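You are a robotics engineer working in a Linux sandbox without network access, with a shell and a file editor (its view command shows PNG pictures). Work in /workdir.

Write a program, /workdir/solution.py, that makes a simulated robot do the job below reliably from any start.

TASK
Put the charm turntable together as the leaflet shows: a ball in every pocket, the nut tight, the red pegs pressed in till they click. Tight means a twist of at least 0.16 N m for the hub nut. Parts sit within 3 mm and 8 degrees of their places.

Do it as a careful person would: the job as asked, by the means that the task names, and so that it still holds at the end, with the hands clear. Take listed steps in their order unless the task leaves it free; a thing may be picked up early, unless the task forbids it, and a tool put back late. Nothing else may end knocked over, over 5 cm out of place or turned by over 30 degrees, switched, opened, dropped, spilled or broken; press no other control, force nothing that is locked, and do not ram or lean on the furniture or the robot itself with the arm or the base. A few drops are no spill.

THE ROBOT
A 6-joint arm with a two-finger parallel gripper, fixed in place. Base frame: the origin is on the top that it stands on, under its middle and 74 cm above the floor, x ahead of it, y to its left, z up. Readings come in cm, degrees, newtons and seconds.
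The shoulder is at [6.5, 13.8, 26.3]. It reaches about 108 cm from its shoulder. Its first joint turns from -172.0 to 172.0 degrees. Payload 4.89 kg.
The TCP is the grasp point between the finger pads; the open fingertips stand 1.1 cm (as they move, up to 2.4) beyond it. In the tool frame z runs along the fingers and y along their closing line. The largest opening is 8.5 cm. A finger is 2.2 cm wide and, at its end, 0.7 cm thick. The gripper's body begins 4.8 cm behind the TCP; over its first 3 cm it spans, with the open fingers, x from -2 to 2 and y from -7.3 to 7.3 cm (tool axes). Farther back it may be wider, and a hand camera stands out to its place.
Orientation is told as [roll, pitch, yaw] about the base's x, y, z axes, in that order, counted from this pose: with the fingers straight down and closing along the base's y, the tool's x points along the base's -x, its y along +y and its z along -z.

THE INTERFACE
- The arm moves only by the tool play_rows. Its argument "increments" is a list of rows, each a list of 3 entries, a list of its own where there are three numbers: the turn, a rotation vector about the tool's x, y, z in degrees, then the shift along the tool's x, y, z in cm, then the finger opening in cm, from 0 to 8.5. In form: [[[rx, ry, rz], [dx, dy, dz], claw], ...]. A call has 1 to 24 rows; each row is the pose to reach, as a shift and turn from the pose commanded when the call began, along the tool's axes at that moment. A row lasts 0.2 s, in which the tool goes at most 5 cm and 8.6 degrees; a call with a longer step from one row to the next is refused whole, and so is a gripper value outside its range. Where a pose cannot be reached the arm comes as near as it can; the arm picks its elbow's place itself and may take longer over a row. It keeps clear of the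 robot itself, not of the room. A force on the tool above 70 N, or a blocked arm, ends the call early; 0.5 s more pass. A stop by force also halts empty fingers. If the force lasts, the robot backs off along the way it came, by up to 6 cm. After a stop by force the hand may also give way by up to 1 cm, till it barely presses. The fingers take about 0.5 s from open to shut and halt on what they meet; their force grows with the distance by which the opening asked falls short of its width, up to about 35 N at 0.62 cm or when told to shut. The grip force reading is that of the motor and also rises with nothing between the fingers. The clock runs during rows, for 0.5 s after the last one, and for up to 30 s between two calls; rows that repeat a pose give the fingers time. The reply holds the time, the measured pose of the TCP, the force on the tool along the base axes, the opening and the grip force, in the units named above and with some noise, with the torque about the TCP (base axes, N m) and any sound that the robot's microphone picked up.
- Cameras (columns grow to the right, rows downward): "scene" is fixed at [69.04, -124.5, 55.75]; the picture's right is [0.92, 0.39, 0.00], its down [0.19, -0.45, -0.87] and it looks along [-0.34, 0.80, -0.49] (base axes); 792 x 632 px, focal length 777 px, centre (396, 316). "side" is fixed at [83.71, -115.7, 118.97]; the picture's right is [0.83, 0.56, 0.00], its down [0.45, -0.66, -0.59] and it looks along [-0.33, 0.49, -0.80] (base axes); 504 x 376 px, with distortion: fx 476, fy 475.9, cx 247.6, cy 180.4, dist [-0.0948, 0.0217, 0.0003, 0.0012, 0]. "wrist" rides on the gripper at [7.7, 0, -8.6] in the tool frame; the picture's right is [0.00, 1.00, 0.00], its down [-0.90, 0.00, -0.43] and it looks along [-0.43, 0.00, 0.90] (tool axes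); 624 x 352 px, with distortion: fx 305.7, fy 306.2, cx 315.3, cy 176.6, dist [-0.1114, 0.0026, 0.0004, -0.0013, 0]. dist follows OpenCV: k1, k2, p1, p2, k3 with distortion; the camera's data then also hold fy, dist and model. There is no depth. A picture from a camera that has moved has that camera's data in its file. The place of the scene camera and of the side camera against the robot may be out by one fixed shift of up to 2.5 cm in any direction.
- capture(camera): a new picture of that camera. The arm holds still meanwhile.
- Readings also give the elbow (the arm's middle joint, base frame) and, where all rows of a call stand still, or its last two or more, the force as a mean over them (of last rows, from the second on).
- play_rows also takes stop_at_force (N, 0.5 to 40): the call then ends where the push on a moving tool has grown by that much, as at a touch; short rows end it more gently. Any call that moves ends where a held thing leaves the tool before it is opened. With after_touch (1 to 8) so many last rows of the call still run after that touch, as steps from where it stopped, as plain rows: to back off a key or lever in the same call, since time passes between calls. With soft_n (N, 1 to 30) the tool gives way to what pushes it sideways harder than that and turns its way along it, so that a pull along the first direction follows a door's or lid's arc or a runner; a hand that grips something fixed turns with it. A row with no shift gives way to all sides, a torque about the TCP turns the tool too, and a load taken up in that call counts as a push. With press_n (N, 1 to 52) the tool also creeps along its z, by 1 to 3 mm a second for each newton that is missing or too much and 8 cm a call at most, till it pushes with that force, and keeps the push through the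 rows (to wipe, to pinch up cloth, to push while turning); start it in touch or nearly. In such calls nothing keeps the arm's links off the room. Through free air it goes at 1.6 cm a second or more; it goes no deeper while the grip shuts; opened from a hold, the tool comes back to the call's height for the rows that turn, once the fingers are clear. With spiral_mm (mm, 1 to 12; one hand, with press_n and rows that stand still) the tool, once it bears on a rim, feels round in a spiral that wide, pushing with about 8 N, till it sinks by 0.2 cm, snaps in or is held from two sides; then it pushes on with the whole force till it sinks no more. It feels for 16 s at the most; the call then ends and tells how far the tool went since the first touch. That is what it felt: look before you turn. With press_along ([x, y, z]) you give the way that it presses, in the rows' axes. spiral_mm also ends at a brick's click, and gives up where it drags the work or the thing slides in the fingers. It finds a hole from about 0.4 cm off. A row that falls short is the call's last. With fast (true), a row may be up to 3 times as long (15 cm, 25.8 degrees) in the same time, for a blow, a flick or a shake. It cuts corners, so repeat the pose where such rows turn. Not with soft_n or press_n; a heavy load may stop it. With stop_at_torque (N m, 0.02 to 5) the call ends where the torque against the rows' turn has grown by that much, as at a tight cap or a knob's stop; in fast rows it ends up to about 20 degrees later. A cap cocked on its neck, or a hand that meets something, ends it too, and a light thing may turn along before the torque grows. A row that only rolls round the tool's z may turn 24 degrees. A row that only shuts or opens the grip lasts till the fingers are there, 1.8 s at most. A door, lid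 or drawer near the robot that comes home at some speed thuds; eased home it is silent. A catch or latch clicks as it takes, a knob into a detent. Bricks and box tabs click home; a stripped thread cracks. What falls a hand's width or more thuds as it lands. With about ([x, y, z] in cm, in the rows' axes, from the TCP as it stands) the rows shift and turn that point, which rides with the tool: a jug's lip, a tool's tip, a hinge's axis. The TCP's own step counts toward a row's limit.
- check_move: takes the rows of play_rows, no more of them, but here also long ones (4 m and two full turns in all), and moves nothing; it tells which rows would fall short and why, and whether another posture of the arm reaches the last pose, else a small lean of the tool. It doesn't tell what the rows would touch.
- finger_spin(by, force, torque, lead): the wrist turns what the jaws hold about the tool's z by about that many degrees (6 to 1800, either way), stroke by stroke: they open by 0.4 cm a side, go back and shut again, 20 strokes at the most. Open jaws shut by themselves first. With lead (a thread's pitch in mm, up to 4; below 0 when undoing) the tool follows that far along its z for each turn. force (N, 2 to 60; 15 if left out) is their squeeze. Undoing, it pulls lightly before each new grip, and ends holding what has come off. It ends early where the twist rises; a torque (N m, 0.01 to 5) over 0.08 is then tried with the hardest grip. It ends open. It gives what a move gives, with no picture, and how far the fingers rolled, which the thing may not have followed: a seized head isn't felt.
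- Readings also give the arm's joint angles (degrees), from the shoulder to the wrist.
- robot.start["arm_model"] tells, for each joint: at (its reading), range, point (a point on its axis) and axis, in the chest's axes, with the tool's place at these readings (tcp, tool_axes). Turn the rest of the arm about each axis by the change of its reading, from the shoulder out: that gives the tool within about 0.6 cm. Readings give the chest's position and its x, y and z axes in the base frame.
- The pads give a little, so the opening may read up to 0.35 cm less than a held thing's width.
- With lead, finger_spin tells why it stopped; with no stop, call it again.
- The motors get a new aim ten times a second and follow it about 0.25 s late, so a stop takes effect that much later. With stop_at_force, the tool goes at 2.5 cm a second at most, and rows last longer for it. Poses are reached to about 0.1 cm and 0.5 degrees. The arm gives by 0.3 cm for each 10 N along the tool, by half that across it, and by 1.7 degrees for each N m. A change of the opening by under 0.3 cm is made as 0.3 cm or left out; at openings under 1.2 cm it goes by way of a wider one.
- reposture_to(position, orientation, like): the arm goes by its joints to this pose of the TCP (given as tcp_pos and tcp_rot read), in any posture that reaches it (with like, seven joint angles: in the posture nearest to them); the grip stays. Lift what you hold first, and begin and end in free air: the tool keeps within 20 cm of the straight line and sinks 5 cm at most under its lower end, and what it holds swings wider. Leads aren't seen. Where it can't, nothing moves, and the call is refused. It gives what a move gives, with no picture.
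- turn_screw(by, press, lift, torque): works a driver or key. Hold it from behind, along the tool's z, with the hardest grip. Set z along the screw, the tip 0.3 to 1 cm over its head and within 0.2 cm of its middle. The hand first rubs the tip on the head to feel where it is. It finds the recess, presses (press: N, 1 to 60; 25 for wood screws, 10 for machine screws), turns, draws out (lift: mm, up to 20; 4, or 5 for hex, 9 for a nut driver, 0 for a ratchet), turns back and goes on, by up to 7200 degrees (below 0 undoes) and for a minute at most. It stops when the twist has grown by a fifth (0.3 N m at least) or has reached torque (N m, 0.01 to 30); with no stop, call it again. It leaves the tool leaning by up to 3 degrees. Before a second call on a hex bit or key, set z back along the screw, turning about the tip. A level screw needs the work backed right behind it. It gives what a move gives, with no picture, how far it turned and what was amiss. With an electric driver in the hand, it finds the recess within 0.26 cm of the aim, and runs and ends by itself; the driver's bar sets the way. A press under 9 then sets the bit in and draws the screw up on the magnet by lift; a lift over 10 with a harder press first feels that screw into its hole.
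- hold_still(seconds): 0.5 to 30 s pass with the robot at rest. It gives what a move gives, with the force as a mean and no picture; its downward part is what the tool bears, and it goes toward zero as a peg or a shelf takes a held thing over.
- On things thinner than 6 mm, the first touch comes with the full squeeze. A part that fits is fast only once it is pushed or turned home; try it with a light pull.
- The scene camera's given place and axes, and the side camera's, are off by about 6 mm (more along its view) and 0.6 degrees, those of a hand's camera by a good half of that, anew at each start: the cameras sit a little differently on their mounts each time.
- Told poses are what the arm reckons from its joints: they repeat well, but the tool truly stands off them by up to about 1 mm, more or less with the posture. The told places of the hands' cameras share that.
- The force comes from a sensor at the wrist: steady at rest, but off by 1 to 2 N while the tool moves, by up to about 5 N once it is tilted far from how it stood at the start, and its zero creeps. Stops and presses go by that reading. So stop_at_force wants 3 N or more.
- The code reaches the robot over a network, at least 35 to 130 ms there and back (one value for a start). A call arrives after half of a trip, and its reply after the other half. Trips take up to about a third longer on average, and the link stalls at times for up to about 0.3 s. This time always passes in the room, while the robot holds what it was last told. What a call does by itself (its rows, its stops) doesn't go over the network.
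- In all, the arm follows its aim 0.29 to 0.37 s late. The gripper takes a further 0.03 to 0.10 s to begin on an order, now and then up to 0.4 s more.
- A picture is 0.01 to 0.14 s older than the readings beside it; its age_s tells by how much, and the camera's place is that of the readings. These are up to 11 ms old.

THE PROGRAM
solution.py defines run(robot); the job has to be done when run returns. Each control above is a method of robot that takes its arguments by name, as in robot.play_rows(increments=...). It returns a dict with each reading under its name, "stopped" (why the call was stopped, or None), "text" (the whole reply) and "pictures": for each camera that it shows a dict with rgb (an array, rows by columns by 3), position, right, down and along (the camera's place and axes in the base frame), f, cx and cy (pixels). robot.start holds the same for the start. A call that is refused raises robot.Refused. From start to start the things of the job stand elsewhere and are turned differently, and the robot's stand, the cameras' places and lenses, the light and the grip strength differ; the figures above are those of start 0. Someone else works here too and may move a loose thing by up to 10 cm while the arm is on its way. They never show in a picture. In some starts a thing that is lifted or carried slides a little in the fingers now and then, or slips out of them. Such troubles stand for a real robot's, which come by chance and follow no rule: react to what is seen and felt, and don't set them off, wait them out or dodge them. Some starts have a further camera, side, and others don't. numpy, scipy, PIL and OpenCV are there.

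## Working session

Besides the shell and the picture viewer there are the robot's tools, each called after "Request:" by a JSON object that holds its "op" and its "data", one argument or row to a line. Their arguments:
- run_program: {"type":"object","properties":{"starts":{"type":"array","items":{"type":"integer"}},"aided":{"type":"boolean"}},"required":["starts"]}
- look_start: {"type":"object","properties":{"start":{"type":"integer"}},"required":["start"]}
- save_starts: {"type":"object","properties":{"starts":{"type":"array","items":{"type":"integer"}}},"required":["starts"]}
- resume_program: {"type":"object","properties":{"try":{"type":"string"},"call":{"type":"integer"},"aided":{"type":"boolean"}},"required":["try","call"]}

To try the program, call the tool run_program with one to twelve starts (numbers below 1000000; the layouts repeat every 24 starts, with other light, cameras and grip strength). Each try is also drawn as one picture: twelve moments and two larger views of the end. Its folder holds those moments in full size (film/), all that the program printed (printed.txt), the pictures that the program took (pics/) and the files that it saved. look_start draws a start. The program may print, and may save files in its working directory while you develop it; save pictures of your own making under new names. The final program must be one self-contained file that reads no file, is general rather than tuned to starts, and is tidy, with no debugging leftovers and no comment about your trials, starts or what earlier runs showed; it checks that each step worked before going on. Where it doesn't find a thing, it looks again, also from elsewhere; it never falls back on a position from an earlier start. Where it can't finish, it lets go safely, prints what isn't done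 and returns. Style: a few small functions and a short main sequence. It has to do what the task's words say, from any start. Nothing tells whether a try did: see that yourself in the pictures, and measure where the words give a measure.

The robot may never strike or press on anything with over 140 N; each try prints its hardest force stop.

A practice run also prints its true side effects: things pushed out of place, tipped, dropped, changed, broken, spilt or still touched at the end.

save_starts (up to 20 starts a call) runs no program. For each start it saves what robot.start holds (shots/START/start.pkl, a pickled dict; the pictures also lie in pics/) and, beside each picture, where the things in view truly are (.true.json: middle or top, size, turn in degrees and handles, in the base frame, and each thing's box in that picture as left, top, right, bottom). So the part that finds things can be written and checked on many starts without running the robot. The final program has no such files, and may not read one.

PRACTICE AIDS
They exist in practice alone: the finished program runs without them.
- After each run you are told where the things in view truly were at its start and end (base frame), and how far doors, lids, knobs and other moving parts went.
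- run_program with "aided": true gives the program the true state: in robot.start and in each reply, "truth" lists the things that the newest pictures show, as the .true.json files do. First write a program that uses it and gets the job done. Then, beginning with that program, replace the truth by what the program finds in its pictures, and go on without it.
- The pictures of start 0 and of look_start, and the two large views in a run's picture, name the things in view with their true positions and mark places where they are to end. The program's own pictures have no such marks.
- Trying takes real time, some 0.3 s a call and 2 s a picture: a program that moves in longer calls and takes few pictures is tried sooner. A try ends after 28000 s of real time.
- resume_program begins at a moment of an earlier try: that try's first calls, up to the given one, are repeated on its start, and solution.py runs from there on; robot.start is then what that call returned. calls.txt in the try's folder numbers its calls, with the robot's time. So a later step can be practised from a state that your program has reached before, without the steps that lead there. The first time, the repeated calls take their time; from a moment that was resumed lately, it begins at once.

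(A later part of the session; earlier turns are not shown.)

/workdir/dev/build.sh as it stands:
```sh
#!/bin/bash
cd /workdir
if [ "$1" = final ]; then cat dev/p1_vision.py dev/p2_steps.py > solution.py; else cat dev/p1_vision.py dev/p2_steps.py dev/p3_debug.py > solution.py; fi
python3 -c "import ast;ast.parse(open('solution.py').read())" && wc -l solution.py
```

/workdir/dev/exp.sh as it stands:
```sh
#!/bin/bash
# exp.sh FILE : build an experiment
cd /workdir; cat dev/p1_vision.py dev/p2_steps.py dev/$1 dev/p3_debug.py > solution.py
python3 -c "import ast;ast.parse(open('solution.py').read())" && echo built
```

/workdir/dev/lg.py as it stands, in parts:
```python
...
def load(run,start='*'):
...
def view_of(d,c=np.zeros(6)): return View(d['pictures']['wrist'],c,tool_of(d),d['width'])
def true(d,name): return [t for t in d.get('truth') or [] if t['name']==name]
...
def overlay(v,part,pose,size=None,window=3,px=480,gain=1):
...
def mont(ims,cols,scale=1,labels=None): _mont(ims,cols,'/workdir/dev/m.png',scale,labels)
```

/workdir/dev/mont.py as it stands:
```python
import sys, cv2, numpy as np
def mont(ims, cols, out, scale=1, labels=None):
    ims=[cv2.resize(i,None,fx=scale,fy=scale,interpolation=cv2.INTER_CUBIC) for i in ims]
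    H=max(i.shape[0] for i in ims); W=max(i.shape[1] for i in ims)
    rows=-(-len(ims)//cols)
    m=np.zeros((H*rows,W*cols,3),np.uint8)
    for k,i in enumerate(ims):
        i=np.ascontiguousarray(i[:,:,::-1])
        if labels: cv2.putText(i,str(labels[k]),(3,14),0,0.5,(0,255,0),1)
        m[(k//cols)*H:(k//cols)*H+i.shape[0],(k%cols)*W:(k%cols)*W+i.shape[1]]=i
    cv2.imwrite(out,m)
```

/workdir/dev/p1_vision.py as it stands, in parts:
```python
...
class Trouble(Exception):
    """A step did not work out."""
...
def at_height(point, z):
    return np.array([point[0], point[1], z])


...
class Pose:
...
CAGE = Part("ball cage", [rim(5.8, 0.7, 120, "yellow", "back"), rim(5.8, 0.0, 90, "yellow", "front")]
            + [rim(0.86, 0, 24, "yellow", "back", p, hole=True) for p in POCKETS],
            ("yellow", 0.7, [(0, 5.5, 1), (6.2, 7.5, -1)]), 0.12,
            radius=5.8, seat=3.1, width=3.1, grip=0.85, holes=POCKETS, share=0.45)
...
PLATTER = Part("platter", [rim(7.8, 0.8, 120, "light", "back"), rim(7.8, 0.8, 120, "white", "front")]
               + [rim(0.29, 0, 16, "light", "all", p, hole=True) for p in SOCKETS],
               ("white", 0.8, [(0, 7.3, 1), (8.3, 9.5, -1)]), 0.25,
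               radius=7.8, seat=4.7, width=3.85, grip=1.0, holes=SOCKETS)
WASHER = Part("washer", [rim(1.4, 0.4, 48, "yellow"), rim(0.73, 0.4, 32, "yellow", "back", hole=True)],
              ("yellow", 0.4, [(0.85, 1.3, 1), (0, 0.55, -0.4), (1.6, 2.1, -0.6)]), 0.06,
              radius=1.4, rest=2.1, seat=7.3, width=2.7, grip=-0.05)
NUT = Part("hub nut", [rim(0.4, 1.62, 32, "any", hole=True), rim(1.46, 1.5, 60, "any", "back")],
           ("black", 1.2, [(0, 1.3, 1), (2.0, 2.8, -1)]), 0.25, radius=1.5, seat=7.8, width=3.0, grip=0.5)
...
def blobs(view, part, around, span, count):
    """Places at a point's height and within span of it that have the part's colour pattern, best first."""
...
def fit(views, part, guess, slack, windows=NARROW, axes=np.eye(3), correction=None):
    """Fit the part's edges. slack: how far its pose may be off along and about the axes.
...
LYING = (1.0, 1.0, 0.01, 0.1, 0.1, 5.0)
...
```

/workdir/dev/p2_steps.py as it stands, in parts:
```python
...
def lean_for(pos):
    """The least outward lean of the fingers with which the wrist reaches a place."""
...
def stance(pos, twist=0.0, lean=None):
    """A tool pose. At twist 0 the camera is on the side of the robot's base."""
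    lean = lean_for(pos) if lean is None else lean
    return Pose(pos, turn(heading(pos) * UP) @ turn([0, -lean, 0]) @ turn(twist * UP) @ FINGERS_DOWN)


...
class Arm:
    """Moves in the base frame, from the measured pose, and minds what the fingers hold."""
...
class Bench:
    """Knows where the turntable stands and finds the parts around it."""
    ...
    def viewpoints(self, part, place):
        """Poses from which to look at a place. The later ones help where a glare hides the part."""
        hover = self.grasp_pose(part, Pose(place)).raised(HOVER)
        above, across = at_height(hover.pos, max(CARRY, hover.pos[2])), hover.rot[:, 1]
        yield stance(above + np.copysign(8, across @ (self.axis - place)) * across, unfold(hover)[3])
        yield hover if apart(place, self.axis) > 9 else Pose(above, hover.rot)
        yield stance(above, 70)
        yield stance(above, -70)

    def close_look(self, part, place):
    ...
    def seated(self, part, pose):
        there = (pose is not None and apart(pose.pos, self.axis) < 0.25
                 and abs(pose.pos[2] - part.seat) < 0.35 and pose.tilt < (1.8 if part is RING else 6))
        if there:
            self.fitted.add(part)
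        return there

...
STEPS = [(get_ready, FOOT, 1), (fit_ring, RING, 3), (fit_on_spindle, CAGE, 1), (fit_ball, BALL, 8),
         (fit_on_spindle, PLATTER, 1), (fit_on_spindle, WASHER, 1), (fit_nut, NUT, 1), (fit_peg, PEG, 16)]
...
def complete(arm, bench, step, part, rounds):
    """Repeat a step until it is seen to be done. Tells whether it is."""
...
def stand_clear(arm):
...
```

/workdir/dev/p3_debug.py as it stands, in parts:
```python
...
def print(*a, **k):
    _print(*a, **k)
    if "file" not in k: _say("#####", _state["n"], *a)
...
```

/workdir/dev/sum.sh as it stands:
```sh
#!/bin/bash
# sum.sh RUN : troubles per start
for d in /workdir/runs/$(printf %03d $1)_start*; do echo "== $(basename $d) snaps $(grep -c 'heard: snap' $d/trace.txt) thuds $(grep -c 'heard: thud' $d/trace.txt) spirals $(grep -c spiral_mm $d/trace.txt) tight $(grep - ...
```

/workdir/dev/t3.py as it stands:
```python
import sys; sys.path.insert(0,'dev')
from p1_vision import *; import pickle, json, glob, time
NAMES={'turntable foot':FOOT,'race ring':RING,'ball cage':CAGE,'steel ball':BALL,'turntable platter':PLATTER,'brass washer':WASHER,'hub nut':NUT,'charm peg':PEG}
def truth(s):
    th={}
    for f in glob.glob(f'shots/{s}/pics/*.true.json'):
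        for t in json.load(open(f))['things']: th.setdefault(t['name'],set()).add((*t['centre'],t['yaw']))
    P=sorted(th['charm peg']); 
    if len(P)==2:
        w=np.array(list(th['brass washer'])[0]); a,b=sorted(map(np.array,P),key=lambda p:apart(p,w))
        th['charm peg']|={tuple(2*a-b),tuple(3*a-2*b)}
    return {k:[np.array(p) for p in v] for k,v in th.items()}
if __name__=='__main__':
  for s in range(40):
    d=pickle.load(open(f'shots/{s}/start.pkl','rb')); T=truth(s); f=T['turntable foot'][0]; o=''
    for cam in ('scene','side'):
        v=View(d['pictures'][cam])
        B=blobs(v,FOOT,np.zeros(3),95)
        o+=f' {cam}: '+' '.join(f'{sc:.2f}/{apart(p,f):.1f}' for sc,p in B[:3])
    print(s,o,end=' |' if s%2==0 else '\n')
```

View /workdir/dev/m.png

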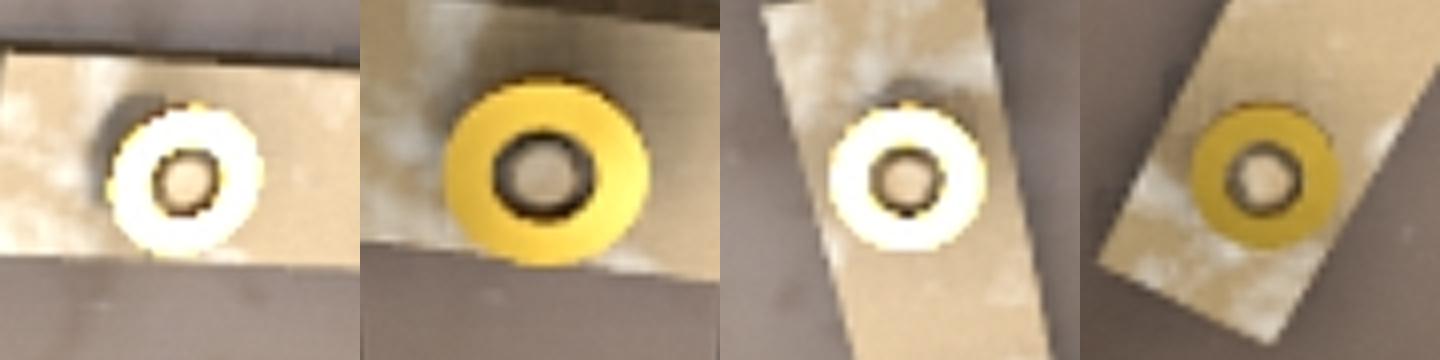

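```bash
cd /workdir && python3 - <<'EOF'
p=open('dev/p2_steps.py').read()
a='''        yield stance(above, 70)
        yield stance(above, -70)
'''
assert p.count(a)==1
open('dev/p2_steps.py','w').write(p.replace(a,a.replace('70','110')))
EOF
cat > dev/e_sides.py <<'EOF'


def run(robot):
    arm = Arm(robot); bench = Bench(arm)
    rng = np.random.default_rng(int(robot.start["pictures"]["wrist"]["rgb"].astype(int).sum()) % 9973)
    for part in (CAGE, PLATTER, WASHER):
        for _ in range(rng.integers(1, 4)): next(bench.twists[part])
    real_views, real_inspect, count = Bench.viewpoints, Bench.inspect, defaultdict(int)
    def viewpoints(self, part, place):
        count[part] += 1
        poses = list(real_views(self, part, place))
        return poses[2:] if count[part] % 2 else [poses[0], poses[rng.integers(2, 4)]]
    Bench.viewpoints = viewpoints
    def confirm(self, part):
        view, pose = real_inspect(self, part, rng.choice([70, -70]))
        if not self.seated(part, pose): raise Trouble("confirm failed")
        return view, pose
    Bench.confirm = confirm
    for step, part, rounds in STEPS:
        if not complete(arm, bench, step, part, rounds):
            print("Not done:", part.name); break
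    stand_clear(arm)
EOF
dev/exp.sh e_sides.py
```

```text
built
```

Request:
{"op": "run_program", "data": {
  "starts": [138,131,122],
  "aided": true
}}

```text
start 138: the program ran to its end; ended at 1300 s after 521 calls; force stops 0; side effects: none; picture: runs/052_start138/film.png
truly, at the start (base frame, cm): turntable foot middle [23.9, -49.1, 4.6], turned 79.0 degrees; race ring middle [19.6, -66.3, 1.2], turned 92.0 degrees; ball cage middle [40.5, -68.0, 0.8], turned 111.0 degrees; steel ball middle [40.5, -31.4, 1.9], turned 69.0 degrees; steel ball middle [42.0, -27.5, 1.9], turned 69.0 degrees; steel ball middle [43.5, -23.6, 1.9], turned 69.0 degrees; steel ball middle [45.0, -19.6, 1.9], turned 69.0 degrees; steel ball middle [36.6, -29.9, 1.9], turned 69.0 degrees; steel ball middle [38.1, -26.0, 1.9], turned 69.0 degrees; steel ball middle [39.6, -22.0, 1.9], turned 69.0 degrees; steel ball middle [41.1, -18.1, 1.9], turned 69.0 degrees; turntable platter middle [23.5, -22.7, 1.3], turned 97.0 degrees; brass washer middle [6.4, -81.7, 2.3], turned 92.0 degrees; hub nut middle [40.9, -55.2, 0.9], turned 58.0 degrees; charm peg middle [27.9, -80.8, 2.9], turned 92.0 degrees; charm peg middle [22.9, -81.0, 2.9], turned 92.0 degrees
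truly, at the end (base frame, cm): turntable foot middle [23.9, -49.0, 4.6], turned 79.0 degrees; race ring middle [23.8, -49.1, 2.9], turned 97.0 degrees; ball cage middle [23.9, -49.1, 3.9], turned 54.0 degrees; steel ball middle [28.2, -48.4, 3.9], turned 107.0 degrees; steel ball middle [24.6, -53.5, 3.9], turned 35.0 degrees; steel ball middle [20.4, -46.5, 3.9], turned 59.0 degrees; steel ball middle [27.5, -51.7, 3.9], turned 56.0 degrees; steel ball middle [26.5, -45.6, 3.9], turned 29.0 degrees; steel ball middle [23.2, -44.7, 3.9], turned 41.0 degrees; steel ball middle [19.6, -49.8, 3.9], turned -25.0 degrees; steel ball middle [21.4, -52.7, 3.9], turned 15.0 degrees; turntable platter middle [23.9, -49.0, 6.0], turned 49.0 degrees; brass washer middle [23.9, -49.0, 7.5], turned -151.0 degrees; hub nut middle [23.9, -49.0, 8.7], turned 113.0 degrees; charm peg middle [24.2, -54.6, 7.0], turned 90.0 degrees; charm peg middle [29.5, -48.6, 7.0], turned 160.0 degrees
hub nut: confirm failed

start 131: the program ran to its end; ended at 1720 s after 742 calls; force stops 0; side effects: none; picture: runs/052_start131/film.png
truly, at the start (base frame, cm): turntable foot middle [28.3, 40.9, 4.6], turned -136.0 degrees; race ring middle [48.9, 45.2, 1.2], turned -142.0 degrees; ball cage middle [32.5, 58.9, 0.8], turned -136.0 degrees; steel ball middle [7.8, 40.9, 1.9], turned -112.0 degrees; steel ball middle [6.3, 37.0, 1.9], turned -112.0 degrees; steel ball middle [4.7, 33.1, 1.9], turned -112.0 degrees; steel ball middle [3.2, 29.2, 1.9], turned -112.0 degrees; steel ball middle [11.7, 39.3, 1.9], turned -112.0 degrees; steel ball middle [10.2, 35.4, 1.9], turned -112.0 degrees; steel ball middle [8.6, 31.5, 1.9], turned -112.0 degrees; steel ball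 middle [7.1, 27.6, 1.9], turned -112.0 degrees; turntable platter middle [17.5, 16.2, 1.3], turned -126.0 degrees; brass washer middle [51.3, 58.6, 2.3], turned -162.0 degrees; hub nut middle [23.4, 52.0, 0.9], turned -113.0 degrees; charm peg middle [44.8, 79.1, 2.9], turned -162.0 degrees; charm peg middle [46.3, 74.3, 2.9], turned -162.0 degrees
truly, at the end (base frame, cm): turntable foot middle [28.3, 40.9, 4.6], turned -136.0 degrees; race ring middle [28.4, 40.9, 2.9], turned -129.0 degrees; ball cage middle [28.3, 41.0, 3.9], turned -102.0 degrees; steel ball middle [24.6, 38.5, 3.9], turned -135.0 degrees; steel ball middle [24.0, 41.9, 3.9], turned -166.0 degrees; steel ball middle [27.4, 36.7, 3.9], turned -127.0 degrees; steel ball middle [32.0, 43.4, 3.9], turned -137.0 degrees; steel ball middle [25.8, 44.6, 3.9], turned -77.0 degrees; steel ball middle [32.6, 40.1, 3.9], turned -162.0 degrees; steel ball middle [29.1, 45.3, 3.9], turned -119.0 degrees; steel ball middle [30.6, 37.3, 3.9], turned -72.0 degrees; turntable platter middle [28.3, 40.9, 6.0], turned -5.0 degrees; brass washer middle [28.3, 40.9, 7.5], turned -111.0 degrees; hub nut middle [28.3, 40.9, 8.7], turned 69.0 degrees; charm peg middle [24.0, 37.2, 7.0], turned -171.0 degrees; charm peg middle [24.7, 45.2, 7.0], turned -108.0 degrees
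ball: row 1 steps farther than a row can; nothing moved
ball: row 1 steps farther than a row can; nothing moved
ball: row 1 steps farther than a row can; nothing moved
ball: row 1 steps farther than a row can; nothing moved
ball: row 1 steps farther than a row can; nothing moved
ball: row 1 steps farther than a row can; nothing moved
platter: row 1 steps farther than a row can; nothing moved
platter: row 1 steps farther than a row can; nothing moved
platter: row 1 steps farther than a row can; nothing moved

start 122: the program ran to its end; ended at 2441 s after 962 calls; force stops 0; side effects: none; picture: runs/052_start122/film.png
truly, at the start (base frame, cm): turntable foot middle [22.5, -45.4, 4.6], turned 85.0 degrees; race ring middle [13.5, -63.5, 1.2], turned 118.0 degrees; ball cage middle [33.2, -67.9, 0.8], turned 68.0 degrees; steel ball middle [41.7, -32.0, 1.9], turned 71.0 degrees; steel ball middle [43.0, -28.0, 1.9], turned 71.0 degrees; steel ball middle [44.4, -24.0, 1.9], turned 71.0 degrees; steel ball middle [45.7, -20.1, 1.9], turned 71.0 degrees; steel ball middle [37.7, -30.7, 1.9], turned 71.0 degrees; steel ball middle [39.1, -26.7, 1.9], turned 71.0 degrees; steel ball middle [40.4, -22.7, 1.9], turned 71.0 degrees; steel ball middle [41.7, -18.7, 1.9], turned 71.0 degrees; turntable platter middle [14.2, -27.0, 1.3], turned 92.0 degrees; brass washer middle [24.3, -80.6, 2.3], turned 83.0 degrees; hub nut middle [44.0, -49.2, 0.9], turned 89.0 degrees; charm peg middle [45.6, -83.4, 2.9], turned 83.0 degrees; charm peg middle [40.7, -82.7, 2.9], turned 83.0 degrees
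truly, at the end (base frame, cm): turntable foot middle [22.5, -45.4, 4.6], turned 85.0 degrees; race ring middle [22.5, -45.4, 2.9], turned 131.0 degrees; ball cage middle [22.6, -45.4, 3.9], turned 111.0 degrees; steel ball middle [24.3, -41.3, 3.9], turned 39.0 degrees; steel ball middle [20.7, -49.4, 3.9], turned 42.0 degrees; steel ball middle [18.5, -47.0, 3.9], turned -14.0 degrees; steel ball middle [26.6, -47.2, 3.9], turned 69.0 degrees; steel ball middle [26.7, -43.8, 3.9], turned -7.0 degrees; steel ball middle [21.0, -41.2, 3.9], turned 42.0 degrees; steel ball middle [18.5, -43.6, 3.9], turned 77.0 degrees; steel ball middle [24.1, -49.5, 3.9], turned 34.0 degrees; turntable platter middle [22.5, -45.4, 6.0], turned 66.0 degrees; brass washer middle [22.5, -45.4, 7.5], turned 37.0 degrees; hub nut middle [22.5, -45.4, 8.7], turned 142.0 degrees; charm peg middle [17.3, -47.4, 7.0], turned -178.0 degrees; charm peg middle [24.5, -50.6, 7.0], turned 74.0 degrees
platter: the platter is not in the fingers
peg: row 1 steps farther than a row can; nothing moved
peg: row 1 steps farther than a row can; nothing moved
peg: row 1 steps farther than a row can; nothing moved
peg: the peg is not in the fingers
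peg: row 1 steps farther than a row can; nothing moved
peg: row 1 steps farther than a row can; nothing moved
peg: the peg is not in the fingers
peg: the fingers did not close on the peg
```

```bash
cd /workdir && dev/sum.sh 52; grep -h "out of reach" runs/052_start*/trace.txt | cut -c1-110; echo; grep -h "close_look.*stop_at_force.*stopped" runs/052_start*/trace.txt | cut -c1-260
```

```text
== 052_start122 snaps 4 thuds 0 spirals 0 tight 1 pegtries 4 surveys 2
324 platter: the platter is not in the fingers
408 peg: row 1 steps farther than a row can; nothing moved
485 peg: row 1 steps farther than a row can; nothing moved
589 peg: row 1 steps farther than a row can; nothing moved
636 peg: the peg is not in the fingers
685 peg: row 1 steps farther than a row can; nothing moved
726 peg: row 1 steps farther than a row can; nothing moved
745 peg: the peg is not in the fingers
795 peg: the fingers did not close on the peg
== 052_start131 snaps 4 thuds 0 spirals 2 tight 1 pegtries 4 surveys 3
116 ball: row 1 steps farther than a row can; nothing moved
276 ball: row 1 steps farther than a row can; nothing moved
294 ball: row 1 steps farther than a row can; nothing moved
315 ball: row 1 steps farther than a row can; nothing moved
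336 ball: row 1 steps farther than a row can; nothing moved
355 ball: row 1 steps farther than a row can; nothing moved
397 platter: row 1 steps farther than a row can; nothing moved
436 platter: row 1 steps farther than a row can; nothing moved
475 platter: row 1 steps farther than a row can; nothing moved
== 052_start138 snaps 4 thuds 0 spirals 0 tight 2 pegtries 4 surveys 1
371 hub nut: confirm failed
408 fit_peg>find>follow_hints>close_look>look>travel>move 23  t 1039.5 [45.79, -82.97, 14.86] [-3.5, 2.1, -21.
409 recover>measure_axis>find_turntable>rise>move 5  t 1040.4 [45.68, -82.85, 16.75] [-3.6, 1.9, -21.3] F [0.4
484 fit_peg>find>follow_hints>close_look>look>travel>move 23 {'stop_at_force': 8} t 1218.3 [45.8, -82.84, 14.9
485 fit_peg>find>follow_hints>close_look>look>travel>move 23 {'stop_at_force': 8} t 1219.1 [45.62, -82.74, 14.
486 recover>measure_axis>find_turntable>rise>move 5  t 1220.0 [45.6, -82.6, 16.79] [-3.8, 2.1, -28.2] F [0.5, 
588 fit_peg>find>follow_hints>close_look>look>travel>move 23 {'stop_at_force': 8} t 1542.8 [45.45, -82.92, 14.
589 fit_peg>find>follow_hints>close_look>look>travel>move 23 {'stop_at_force': 8} t 1543.7 [45.5, -82.76, 14.9
590 recover>measure_axis>find_turntable>rise>move 5  t 1544.5 [45.44, -82.65, 16.81] [-2.7, 1.4, -28.4] F [0.8
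685 fit_peg>stand_up>grasp>reach>travel>move 23  t 1809.7 [35.69, -69.07, 15.0] [0.1, 37.0, -57.9] F [1.0, -0.
686 recover>measure_axis>find_turntable>rise>move 5  t 1810.5 [35.69, -68.94, 16.34] [0.0, 36.7, -57.9] F [0.0
726 fit_peg>find>follow_hints>close_look>look>travel>move 23  t 1900.7 [45.56, -82.93, 14.98] [-2.6, 1.4, -24.
727 recover>measure_axis>find_turntable>rise>move 5  t 1901.6 [45.5, -82.74, 16.78] [-2.7, 1.3, -24.9] F [1.0,
797 recover>measure_axis>find_turntable>rise>move 5  t 2069.1 [36.6, -68.7, 29.22] [0.2, 49.9, -10.9] F [0.8, 
8 get_ready>calibrate>find>survey>move 15  t 10.6 [19.25, 34.75, 30.02] [0.0, -0.1, 30.8] F [0.6, -0.1, -0.2] 
116 fit_ball>find>follow_hints>close_look>look>travel>move 23  t 218.2 [7.16, 27.93, 15.02] [4.8, -1.7, 154.3]
117 recover>measure_axis>find_turntable>rise>move 5  t 219.1 [7.16, 27.93, 15.02] [4.8, -1.8, 154.4] F [-0.3, 
276 fit_ball>find>follow_hints>close_look>look>travel>move 23 {'stop_at_force': 8} t 568.2 [12.7, 24.69, 15.01
277 recover>measure_axis>find_turntable>rise>move 5  t 569.2 [12.7, 24.69, 15.01] [-1.8, 10.0, 17.4] F [-0.6, 
294 fit_ball>find>follow_hints>close_look>look>travel>move 23 {'stop_at_force': 8} t 606.7 [4.9, 28.72, 15.03]
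295 recover>measure_axis>find_turntable>rise>move 5  t 607.6 [4.9, 28.72, 15.02] [-1.5, 1.2, -31.0] F [0.3, 0.
315 fit_ball>find>follow_hints>close_look>look>travel>move 23 {'stop_at_force': 8} t 654.8 [12.58, 24.86, 14.9
316 recover>measure_axis>find_turntable>rise>move 5  t 655.8 [12.58, 24.86, 14.93] [-2.1, 10.0, 15.9] F [-0.1,
336 fit_ball>find>follow_hints>close_look>look>travel>move 23 {'stop_at_force': 8} t 702.3 [12.68, 24.78, 14.9
337 recover>measure_axis>find_turntable>rise>move 5  t 703.2 [12.68, 24.78, 14.99] [-1.8, 10.0, 16.8] F [-0.3,
355 fit_ball>find>follow_hints>close_look>look>travel>move 23 {'stop_at_force': 8} t 740.7 [12.03, 25.01, 15.0
356 recover>measure_axis>find_turntable>rise>move 5  t 741.6 [12.04, 25.01, 15.02] [2.5, 8.4, 80.1] F [0.0, 0.
397 fit_on_spindle>locate>find>follow_hints>close_look>look>travel>move 23  t 837.9 [18.35, 16.62, 14.98] [18.
398 recover>measure_axis>find_turntable>rise>move 5  t 838.8 [18.36, 16.61, 14.98] [18.7, -8.7, 93.8] F [-0.2,
415 fit_on_spindle>locate>find>survey>move 15  t 876.0 [19.43, 34.74, 29.96] [-0.1, -0.1, 28.1] F [0.8, 0.8, 0
436 fit_on_spindle>locate>find>follow_hints>close_look>look>travel>move 23  t 902.5 [18.4, 16.57, 14.94] [18.5
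437 recover>measure_axis>find_turntable>rise>move 5  t 903.4 [18.41, 16.56, 14.94] [18.5, -9.0, 94.5] F [0.0, 
454 fit_on_spindle>locate>find>survey>move 15  t 940.8 [19.3, 34.72, 29.99] [-0.1, -0.1, 30.5] F [1.8, 0.8, 0.
475 fit_on_spindle>locate>find>follow_hints>close_look>look>travel>move 23  t 967.5 [18.34, 16.58, 15.03] [18.
476 recover>measure_axis>find_turntable>rise>move 5  t 968.4 [18.34, 16.58, 15.04] [18.8, -8.7, 94.2] F [-0.7,
```

```bash
cd /workdir && python3 - <<'EOF'
p=open('dev/p2_steps.py').read()
a='''        yield stance(above, 110)
        yield stance(above, -110)
'''
b='''        if not lean_for(above):   # only an upright hand can turn freely
            yield from (stance(above, twist) for twist in (110, -110))
'''
assert p.count(a)==1
open('dev/p2_steps.py','w').write(p.replace(a,b))
e=open('dev/e_sides.py').read()
e=e.replace("        return poses[2:] if","        if len(poses) < 4: return poses\n        return poses[2:] if")
open('dev/e_sides.py','w').write(e)
EOF
dev/exp.sh e_sides.py; grep -h "inspect hub" runs/052_start138/trace.txt
```

```text
built
     inspect hub nut None
     inspect hub nut [ 23.87 -49.     7.8 ] tilt 0.0 [('TRUE', [23.9, -49.0, 8.7], [7.8, 9.5], 0)]
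```

Request:
{"op": "run_program", "data": {
  "starts": [131,122],
  "aided": true
}}

```text
start 131: the program ran to its end; ended at 1323 s after 548 calls; force stops 0; side effects: none; picture: runs/053_start131/film.png
truly, at the start (base frame, cm): turntable foot middle [28.3, 40.9, 4.6], turned -136.0 degrees; race ring middle [48.9, 45.2, 1.2], turned -142.0 degrees; ball cage middle [32.5, 58.9, 0.8], turned -136.0 degrees; steel ball middle [7.8, 40.9, 1.9], turned -112.0 degrees; steel ball middle [6.3, 37.0, 1.9], turned -112.0 degrees; steel ball middle [4.7, 33.1, 1.9], turned -112.0 degrees; steel ball middle [3.2, 29.2, 1.9], turned -112.0 degrees; steel ball middle [11.7, 39.3, 1.9], turned -112.0 degrees; steel ball middle [10.2, 35.4, 1.9], turned -112.0 degrees; steel ball middle [8.6, 31.5, 1.9], turned -112.0 degrees; steel ball middle [7.1, 27.6, 1.9], turned -112.0 degrees; turntable platter middle [17.5, 16.2, 1.3], turned -126.0 degrees; brass washer middle [51.3, 58.6, 2.3], turned -162.0 degrees; hub nut middle [23.4, 52.0, 0.9], turned -113.0 degrees; charm peg middle [44.8, 79.1, 2.9], turned -162.0 degrees; charm peg middle [46.3, 74.3, 2.9], turned -162.0 degrees
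truly, at the end (base frame, cm): turntable foot middle [28.3, 40.9, 4.6], turned -136.0 degrees; race ring middle [28.3, 40.8, 2.9], turned -127.0 degrees; ball cage middle [28.3, 40.9, 3.9], turned -102.0 degrees; steel ball middle [24.7, 38.5, 3.9], turned -121.0 degrees; steel ball middle [27.4, 36.6, 3.9], turned -126.0 degrees; steel ball middle [30.7, 37.2, 3.9], turned -82.0 degrees; steel ball middle [29.2, 45.2, 3.9], turned -127.0 degrees; steel ball middle [25.9, 44.5, 3.9], turned -75.0 degrees; steel ball middle [32.0, 43.3, 3.9], turned -132.0 degrees; steel ball middle [24.1, 41.7, 3.9], turned -156.0 degrees; steel ball middle [32.6, 39.9, 3.9], turned -159.0 degrees; turntable platter middle [28.3, 40.9, 6.0], turned -5.0 degrees; brass washer middle [28.2, 40.9, 7.5], turned -113.0 degrees; hub nut middle [28.3, 40.9, 8.7], turned 72.0 degrees; charm peg middle [24.0, 37.3, 7.0], turned -171.0 degrees; charm peg middle [24.7, 45.2, 7.0], turned -108.0 degrees
hub nut: confirm failed
hub nut: confirm failed

start 122: the program ran to its end; ended at 1501 s after 603 calls; force stops 0; side effects: none; picture: runs/053_start122/film.png
truly, at the start (base frame, cm): turntable foot middle [22.5, -45.4, 4.6], turned 85.0 degrees; race ring middle [13.5, -63.5, 1.2], turned 118.0 degrees; ball cage middle [33.2, -67.9, 0.8], turned 68.0 degrees; steel ball middle [41.7, -32.0, 1.9], turned 71.0 degrees; steel ball middle [43.0, -28.0, 1.9], turned 71.0 degrees; steel ball middle [44.4, -24.0, 1.9], turned 71.0 degrees; steel ball middle [45.7, -20.1, 1.9], turned 71.0 degrees; steel ball middle [37.7, -30.7, 1.9], turned 71.0 degrees; steel ball middle [39.1, -26.7, 1.9], turned 71.0 degrees; steel ball middle [40.4, -22.7, 1.9], turned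 71.0 degrees; steel ball middle [41.7, -18.7, 1.9], turned 71.0 degrees; turntable platter middle [14.2, -27.0, 1.3], turned 92.0 degrees; brass washer middle [24.3, -80.6, 2.3], turned 83.0 degrees; hub nut middle [44.0, -49.2, 0.9], turned 89.0 degrees; charm peg middle [45.6, -83.4, 2.9], turned 83.0 degrees; charm peg middle [40.7, -82.7, 2.9], turned 83.0 degrees
truly, at the end (base frame, cm): turntable foot middle [22.5, -45.4, 4.6], turned 85.0 degrees; race ring middle [22.5, -45.4, 2.9], turned 130.0 degrees; ball cage middle [22.6, -45.4, 3.9], turned 107.0 degrees; steel ball middle [26.8, -44.1, 3.9], turned -13.0 degrees; steel ball middle [20.4, -49.2, 3.9], turned 33.0 degrees; steel ball middle [18.4, -46.6, 3.9], turned -21.0 degrees; steel ball middle [26.4, -47.5, 3.9], turned 60.0 degrees; steel ball middle [24.7, -41.5, 3.9], turned 33.0 degrees; steel ball middle [21.4, -41.2, 3.9], turned 23.0 degrees; steel ball middle [18.7, -43.2, 3.9], turned 69.0 degrees; steel ball middle [23.8, -49.5, 3.9], turned 31.0 degrees; turntable platter middle [22.5, -45.4, 6.0], turned 152.0 degrees; brass washer middle [22.5, -45.4, 7.5], turned 159.0 degrees; hub nut middle [22.5, -45.4, 8.7], turned 138.0 degrees; charm peg middle [27.9, -43.7, 7.0], turned 18.0 degrees; charm peg middle [20.9, -40.0, 7.0], turned 69.0 degrees
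hub nut: confirm failed
```

```bash
cd /workdir && dev/sum.sh 53; grep -h "out of reach" runs/053_start*/trace.txt | cut -c1-130; echo; grep -h "close_look.*stop_at_force.*stopped" runs/053_start*/trace.txt | cut -c1-260
```

```text
== 053_start122 snaps 4 thuds 0 spirals 0 tight 2 pegtries 4 surveys 1
382 hub nut: confirm failed
== 053_start131 snaps 4 thuds 0 spirals 1 tight 3 pegtries 4 surveys 1
353 hub nut: confirm failed
381 hub nut: confirm failed
8 get_ready>calibrate>find>survey>move 15  t 10.6 [19.27, 34.71, 30.0] [0.0, 0.0, 30.3] F [0.4, -0.3, -0.1] T [0.04, 0.06, 0.0] w 
```

```bash
cd /workdir && cat > dev/tnut.py <<'EOF'
exec(open('/workdir/dev/lg.py').read())
np.set_printoptions(suppress=True,precision=2)
ims=[];lab=[]
for run_,s in ((52,138),(53,131),(53,122),(50,139),(50,140),(50,141),(50,131),(43,63),(43,73),(43,75),(43,77)):
    L,c=load(run_,s)
    for t,d in L:
        if 'fit_nut' in t and 'inspect' in t or ('fit_nut' in t and 'confirm' in t):
            v=view_of(d,c); tr=true(d,'hub nut'); 
            if not tr: continue
            p=at_height(tr[0]['centre'],7.8)
            b=blobs(v,NUT,p,3,6); out=[]
            for sc,q in b:
                g,_=fit([v],NUT,Pose(q),LYING,(9,5)); g,sh=fit([v],NUT,g,LYING,(5,3,2)); out.append((round(float(sc),2),(q-p)[:2],(g.pos-p)[:2],round(float(sh),2)))
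            g2,sh2=fit([v],NUT,Pose(p),LYING,(3,2))
            print(run_,s,t.split()[0],out,'| from truth',round(float(sh2),2))
            if run_>50: ims.append(overlay(v,NUT,g if b else g2,45,px=270,gain=1.5)); lab.append(f'{s}:{t.split()[0]}')
    del L
mont(ims,4,1,lab)
EOF
python3 dev/tnut.py
```

```text
52 138 371 [(0.94, array([-0.01,  0.08]), array([-0.06, -0.01]), 0.54)] | from truth 0.54
52 138 395 [(0.78, array([-0.33,  0.18]), array([-0.03, -0.  ]), 0.73)] | from truth 0.73
53 131 353 [(0.98, array([-0.09, -0.06]), array([-0.01,  0.03]), 0.49)] | from truth 0.52
53 131 381 [(0.97, array([-0.09, -0.07]), array([-0.02,  0.02]), 0.54)] | from truth 0.6
53 131 400 [(0.97, array([-0.09, -0.05]), array([-0.01,  0.05]), 0.65)] | from truth 0.63
53 122 382 [(1.07, array([0.09, 0.16]), array([0.08, 0.05]), 0.49)] | from truth 0.58
53 122 407 [(0.79, array([-0.19,  0.18]), array([0.03, 0.01]), 0.67)] | from truth 0.67
50 139 378 [(0.84, array([-0.11,  0.25]), array([ 0.04, -0.01]), 0.69)] | from truth 0.69
50 140 368 [(0.84, array([-0.08,  0.32]), array([ 0.08, -0.06]), 0.7)] | from truth 0.71
50 141 385 [(0.8, array([-0.13,  0.42]), array([0.01, 0.1 ]), 0.7)] | from truth 0.69
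50 131 361 [(0.9, array([-0.14, -0.22]), array([-0.02,  0.05]), 0.69)] | from truth 0.66
43 63 368 [(0.73, array([-0.2 ,  0.46]), array([0.01, 0.  ]), 0.72)] | from truth 0.72
43 73 344 [(0.83, array([-0.13,  0.41]), array([0.02, 0.09]), 0.69)] | from truth 0.69
43 75 356 [(0.91, array([-0.21,  0.09]), array([-0.1 , -0.06]), 0.66)] | from truth 0.66
43 77 349 [(0.77, array([-0.17,  0.41]), array([0.04, 0.06]), 0.67)] | from truth 0.69
```

View /workdir/dev/m.png

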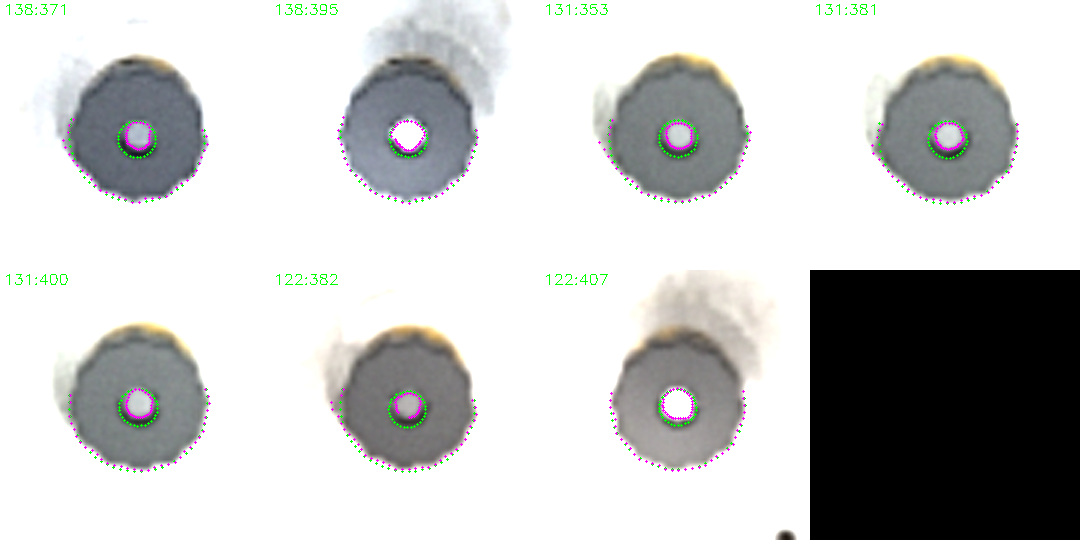

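```bash
cd /workdir && dev/build.sh final && cp solution.py dev/solution_v7.py && cp dev/p1_vision.py dev/p1_v7.py && cp dev/p2_steps.py dev/p2_v7.py && awk 'length>120' solution.py; grep -n "open(\|pickle\|truth\|import" solution.py
```

```text
1268 solution.py
7:from collections import defaultdict
8:from contextlib import suppress
9:from dataclasses import dataclass, field, replace
10:from itertools import cycle, islice
12:import cv2
13:import numpy as np
14:from scipy.ndimage import gaussian_filter1d, map_coordinates, maximum_filter
15:from scipy.optimize import least_squares
16:from scipy.spatial.transform import Rotation
```

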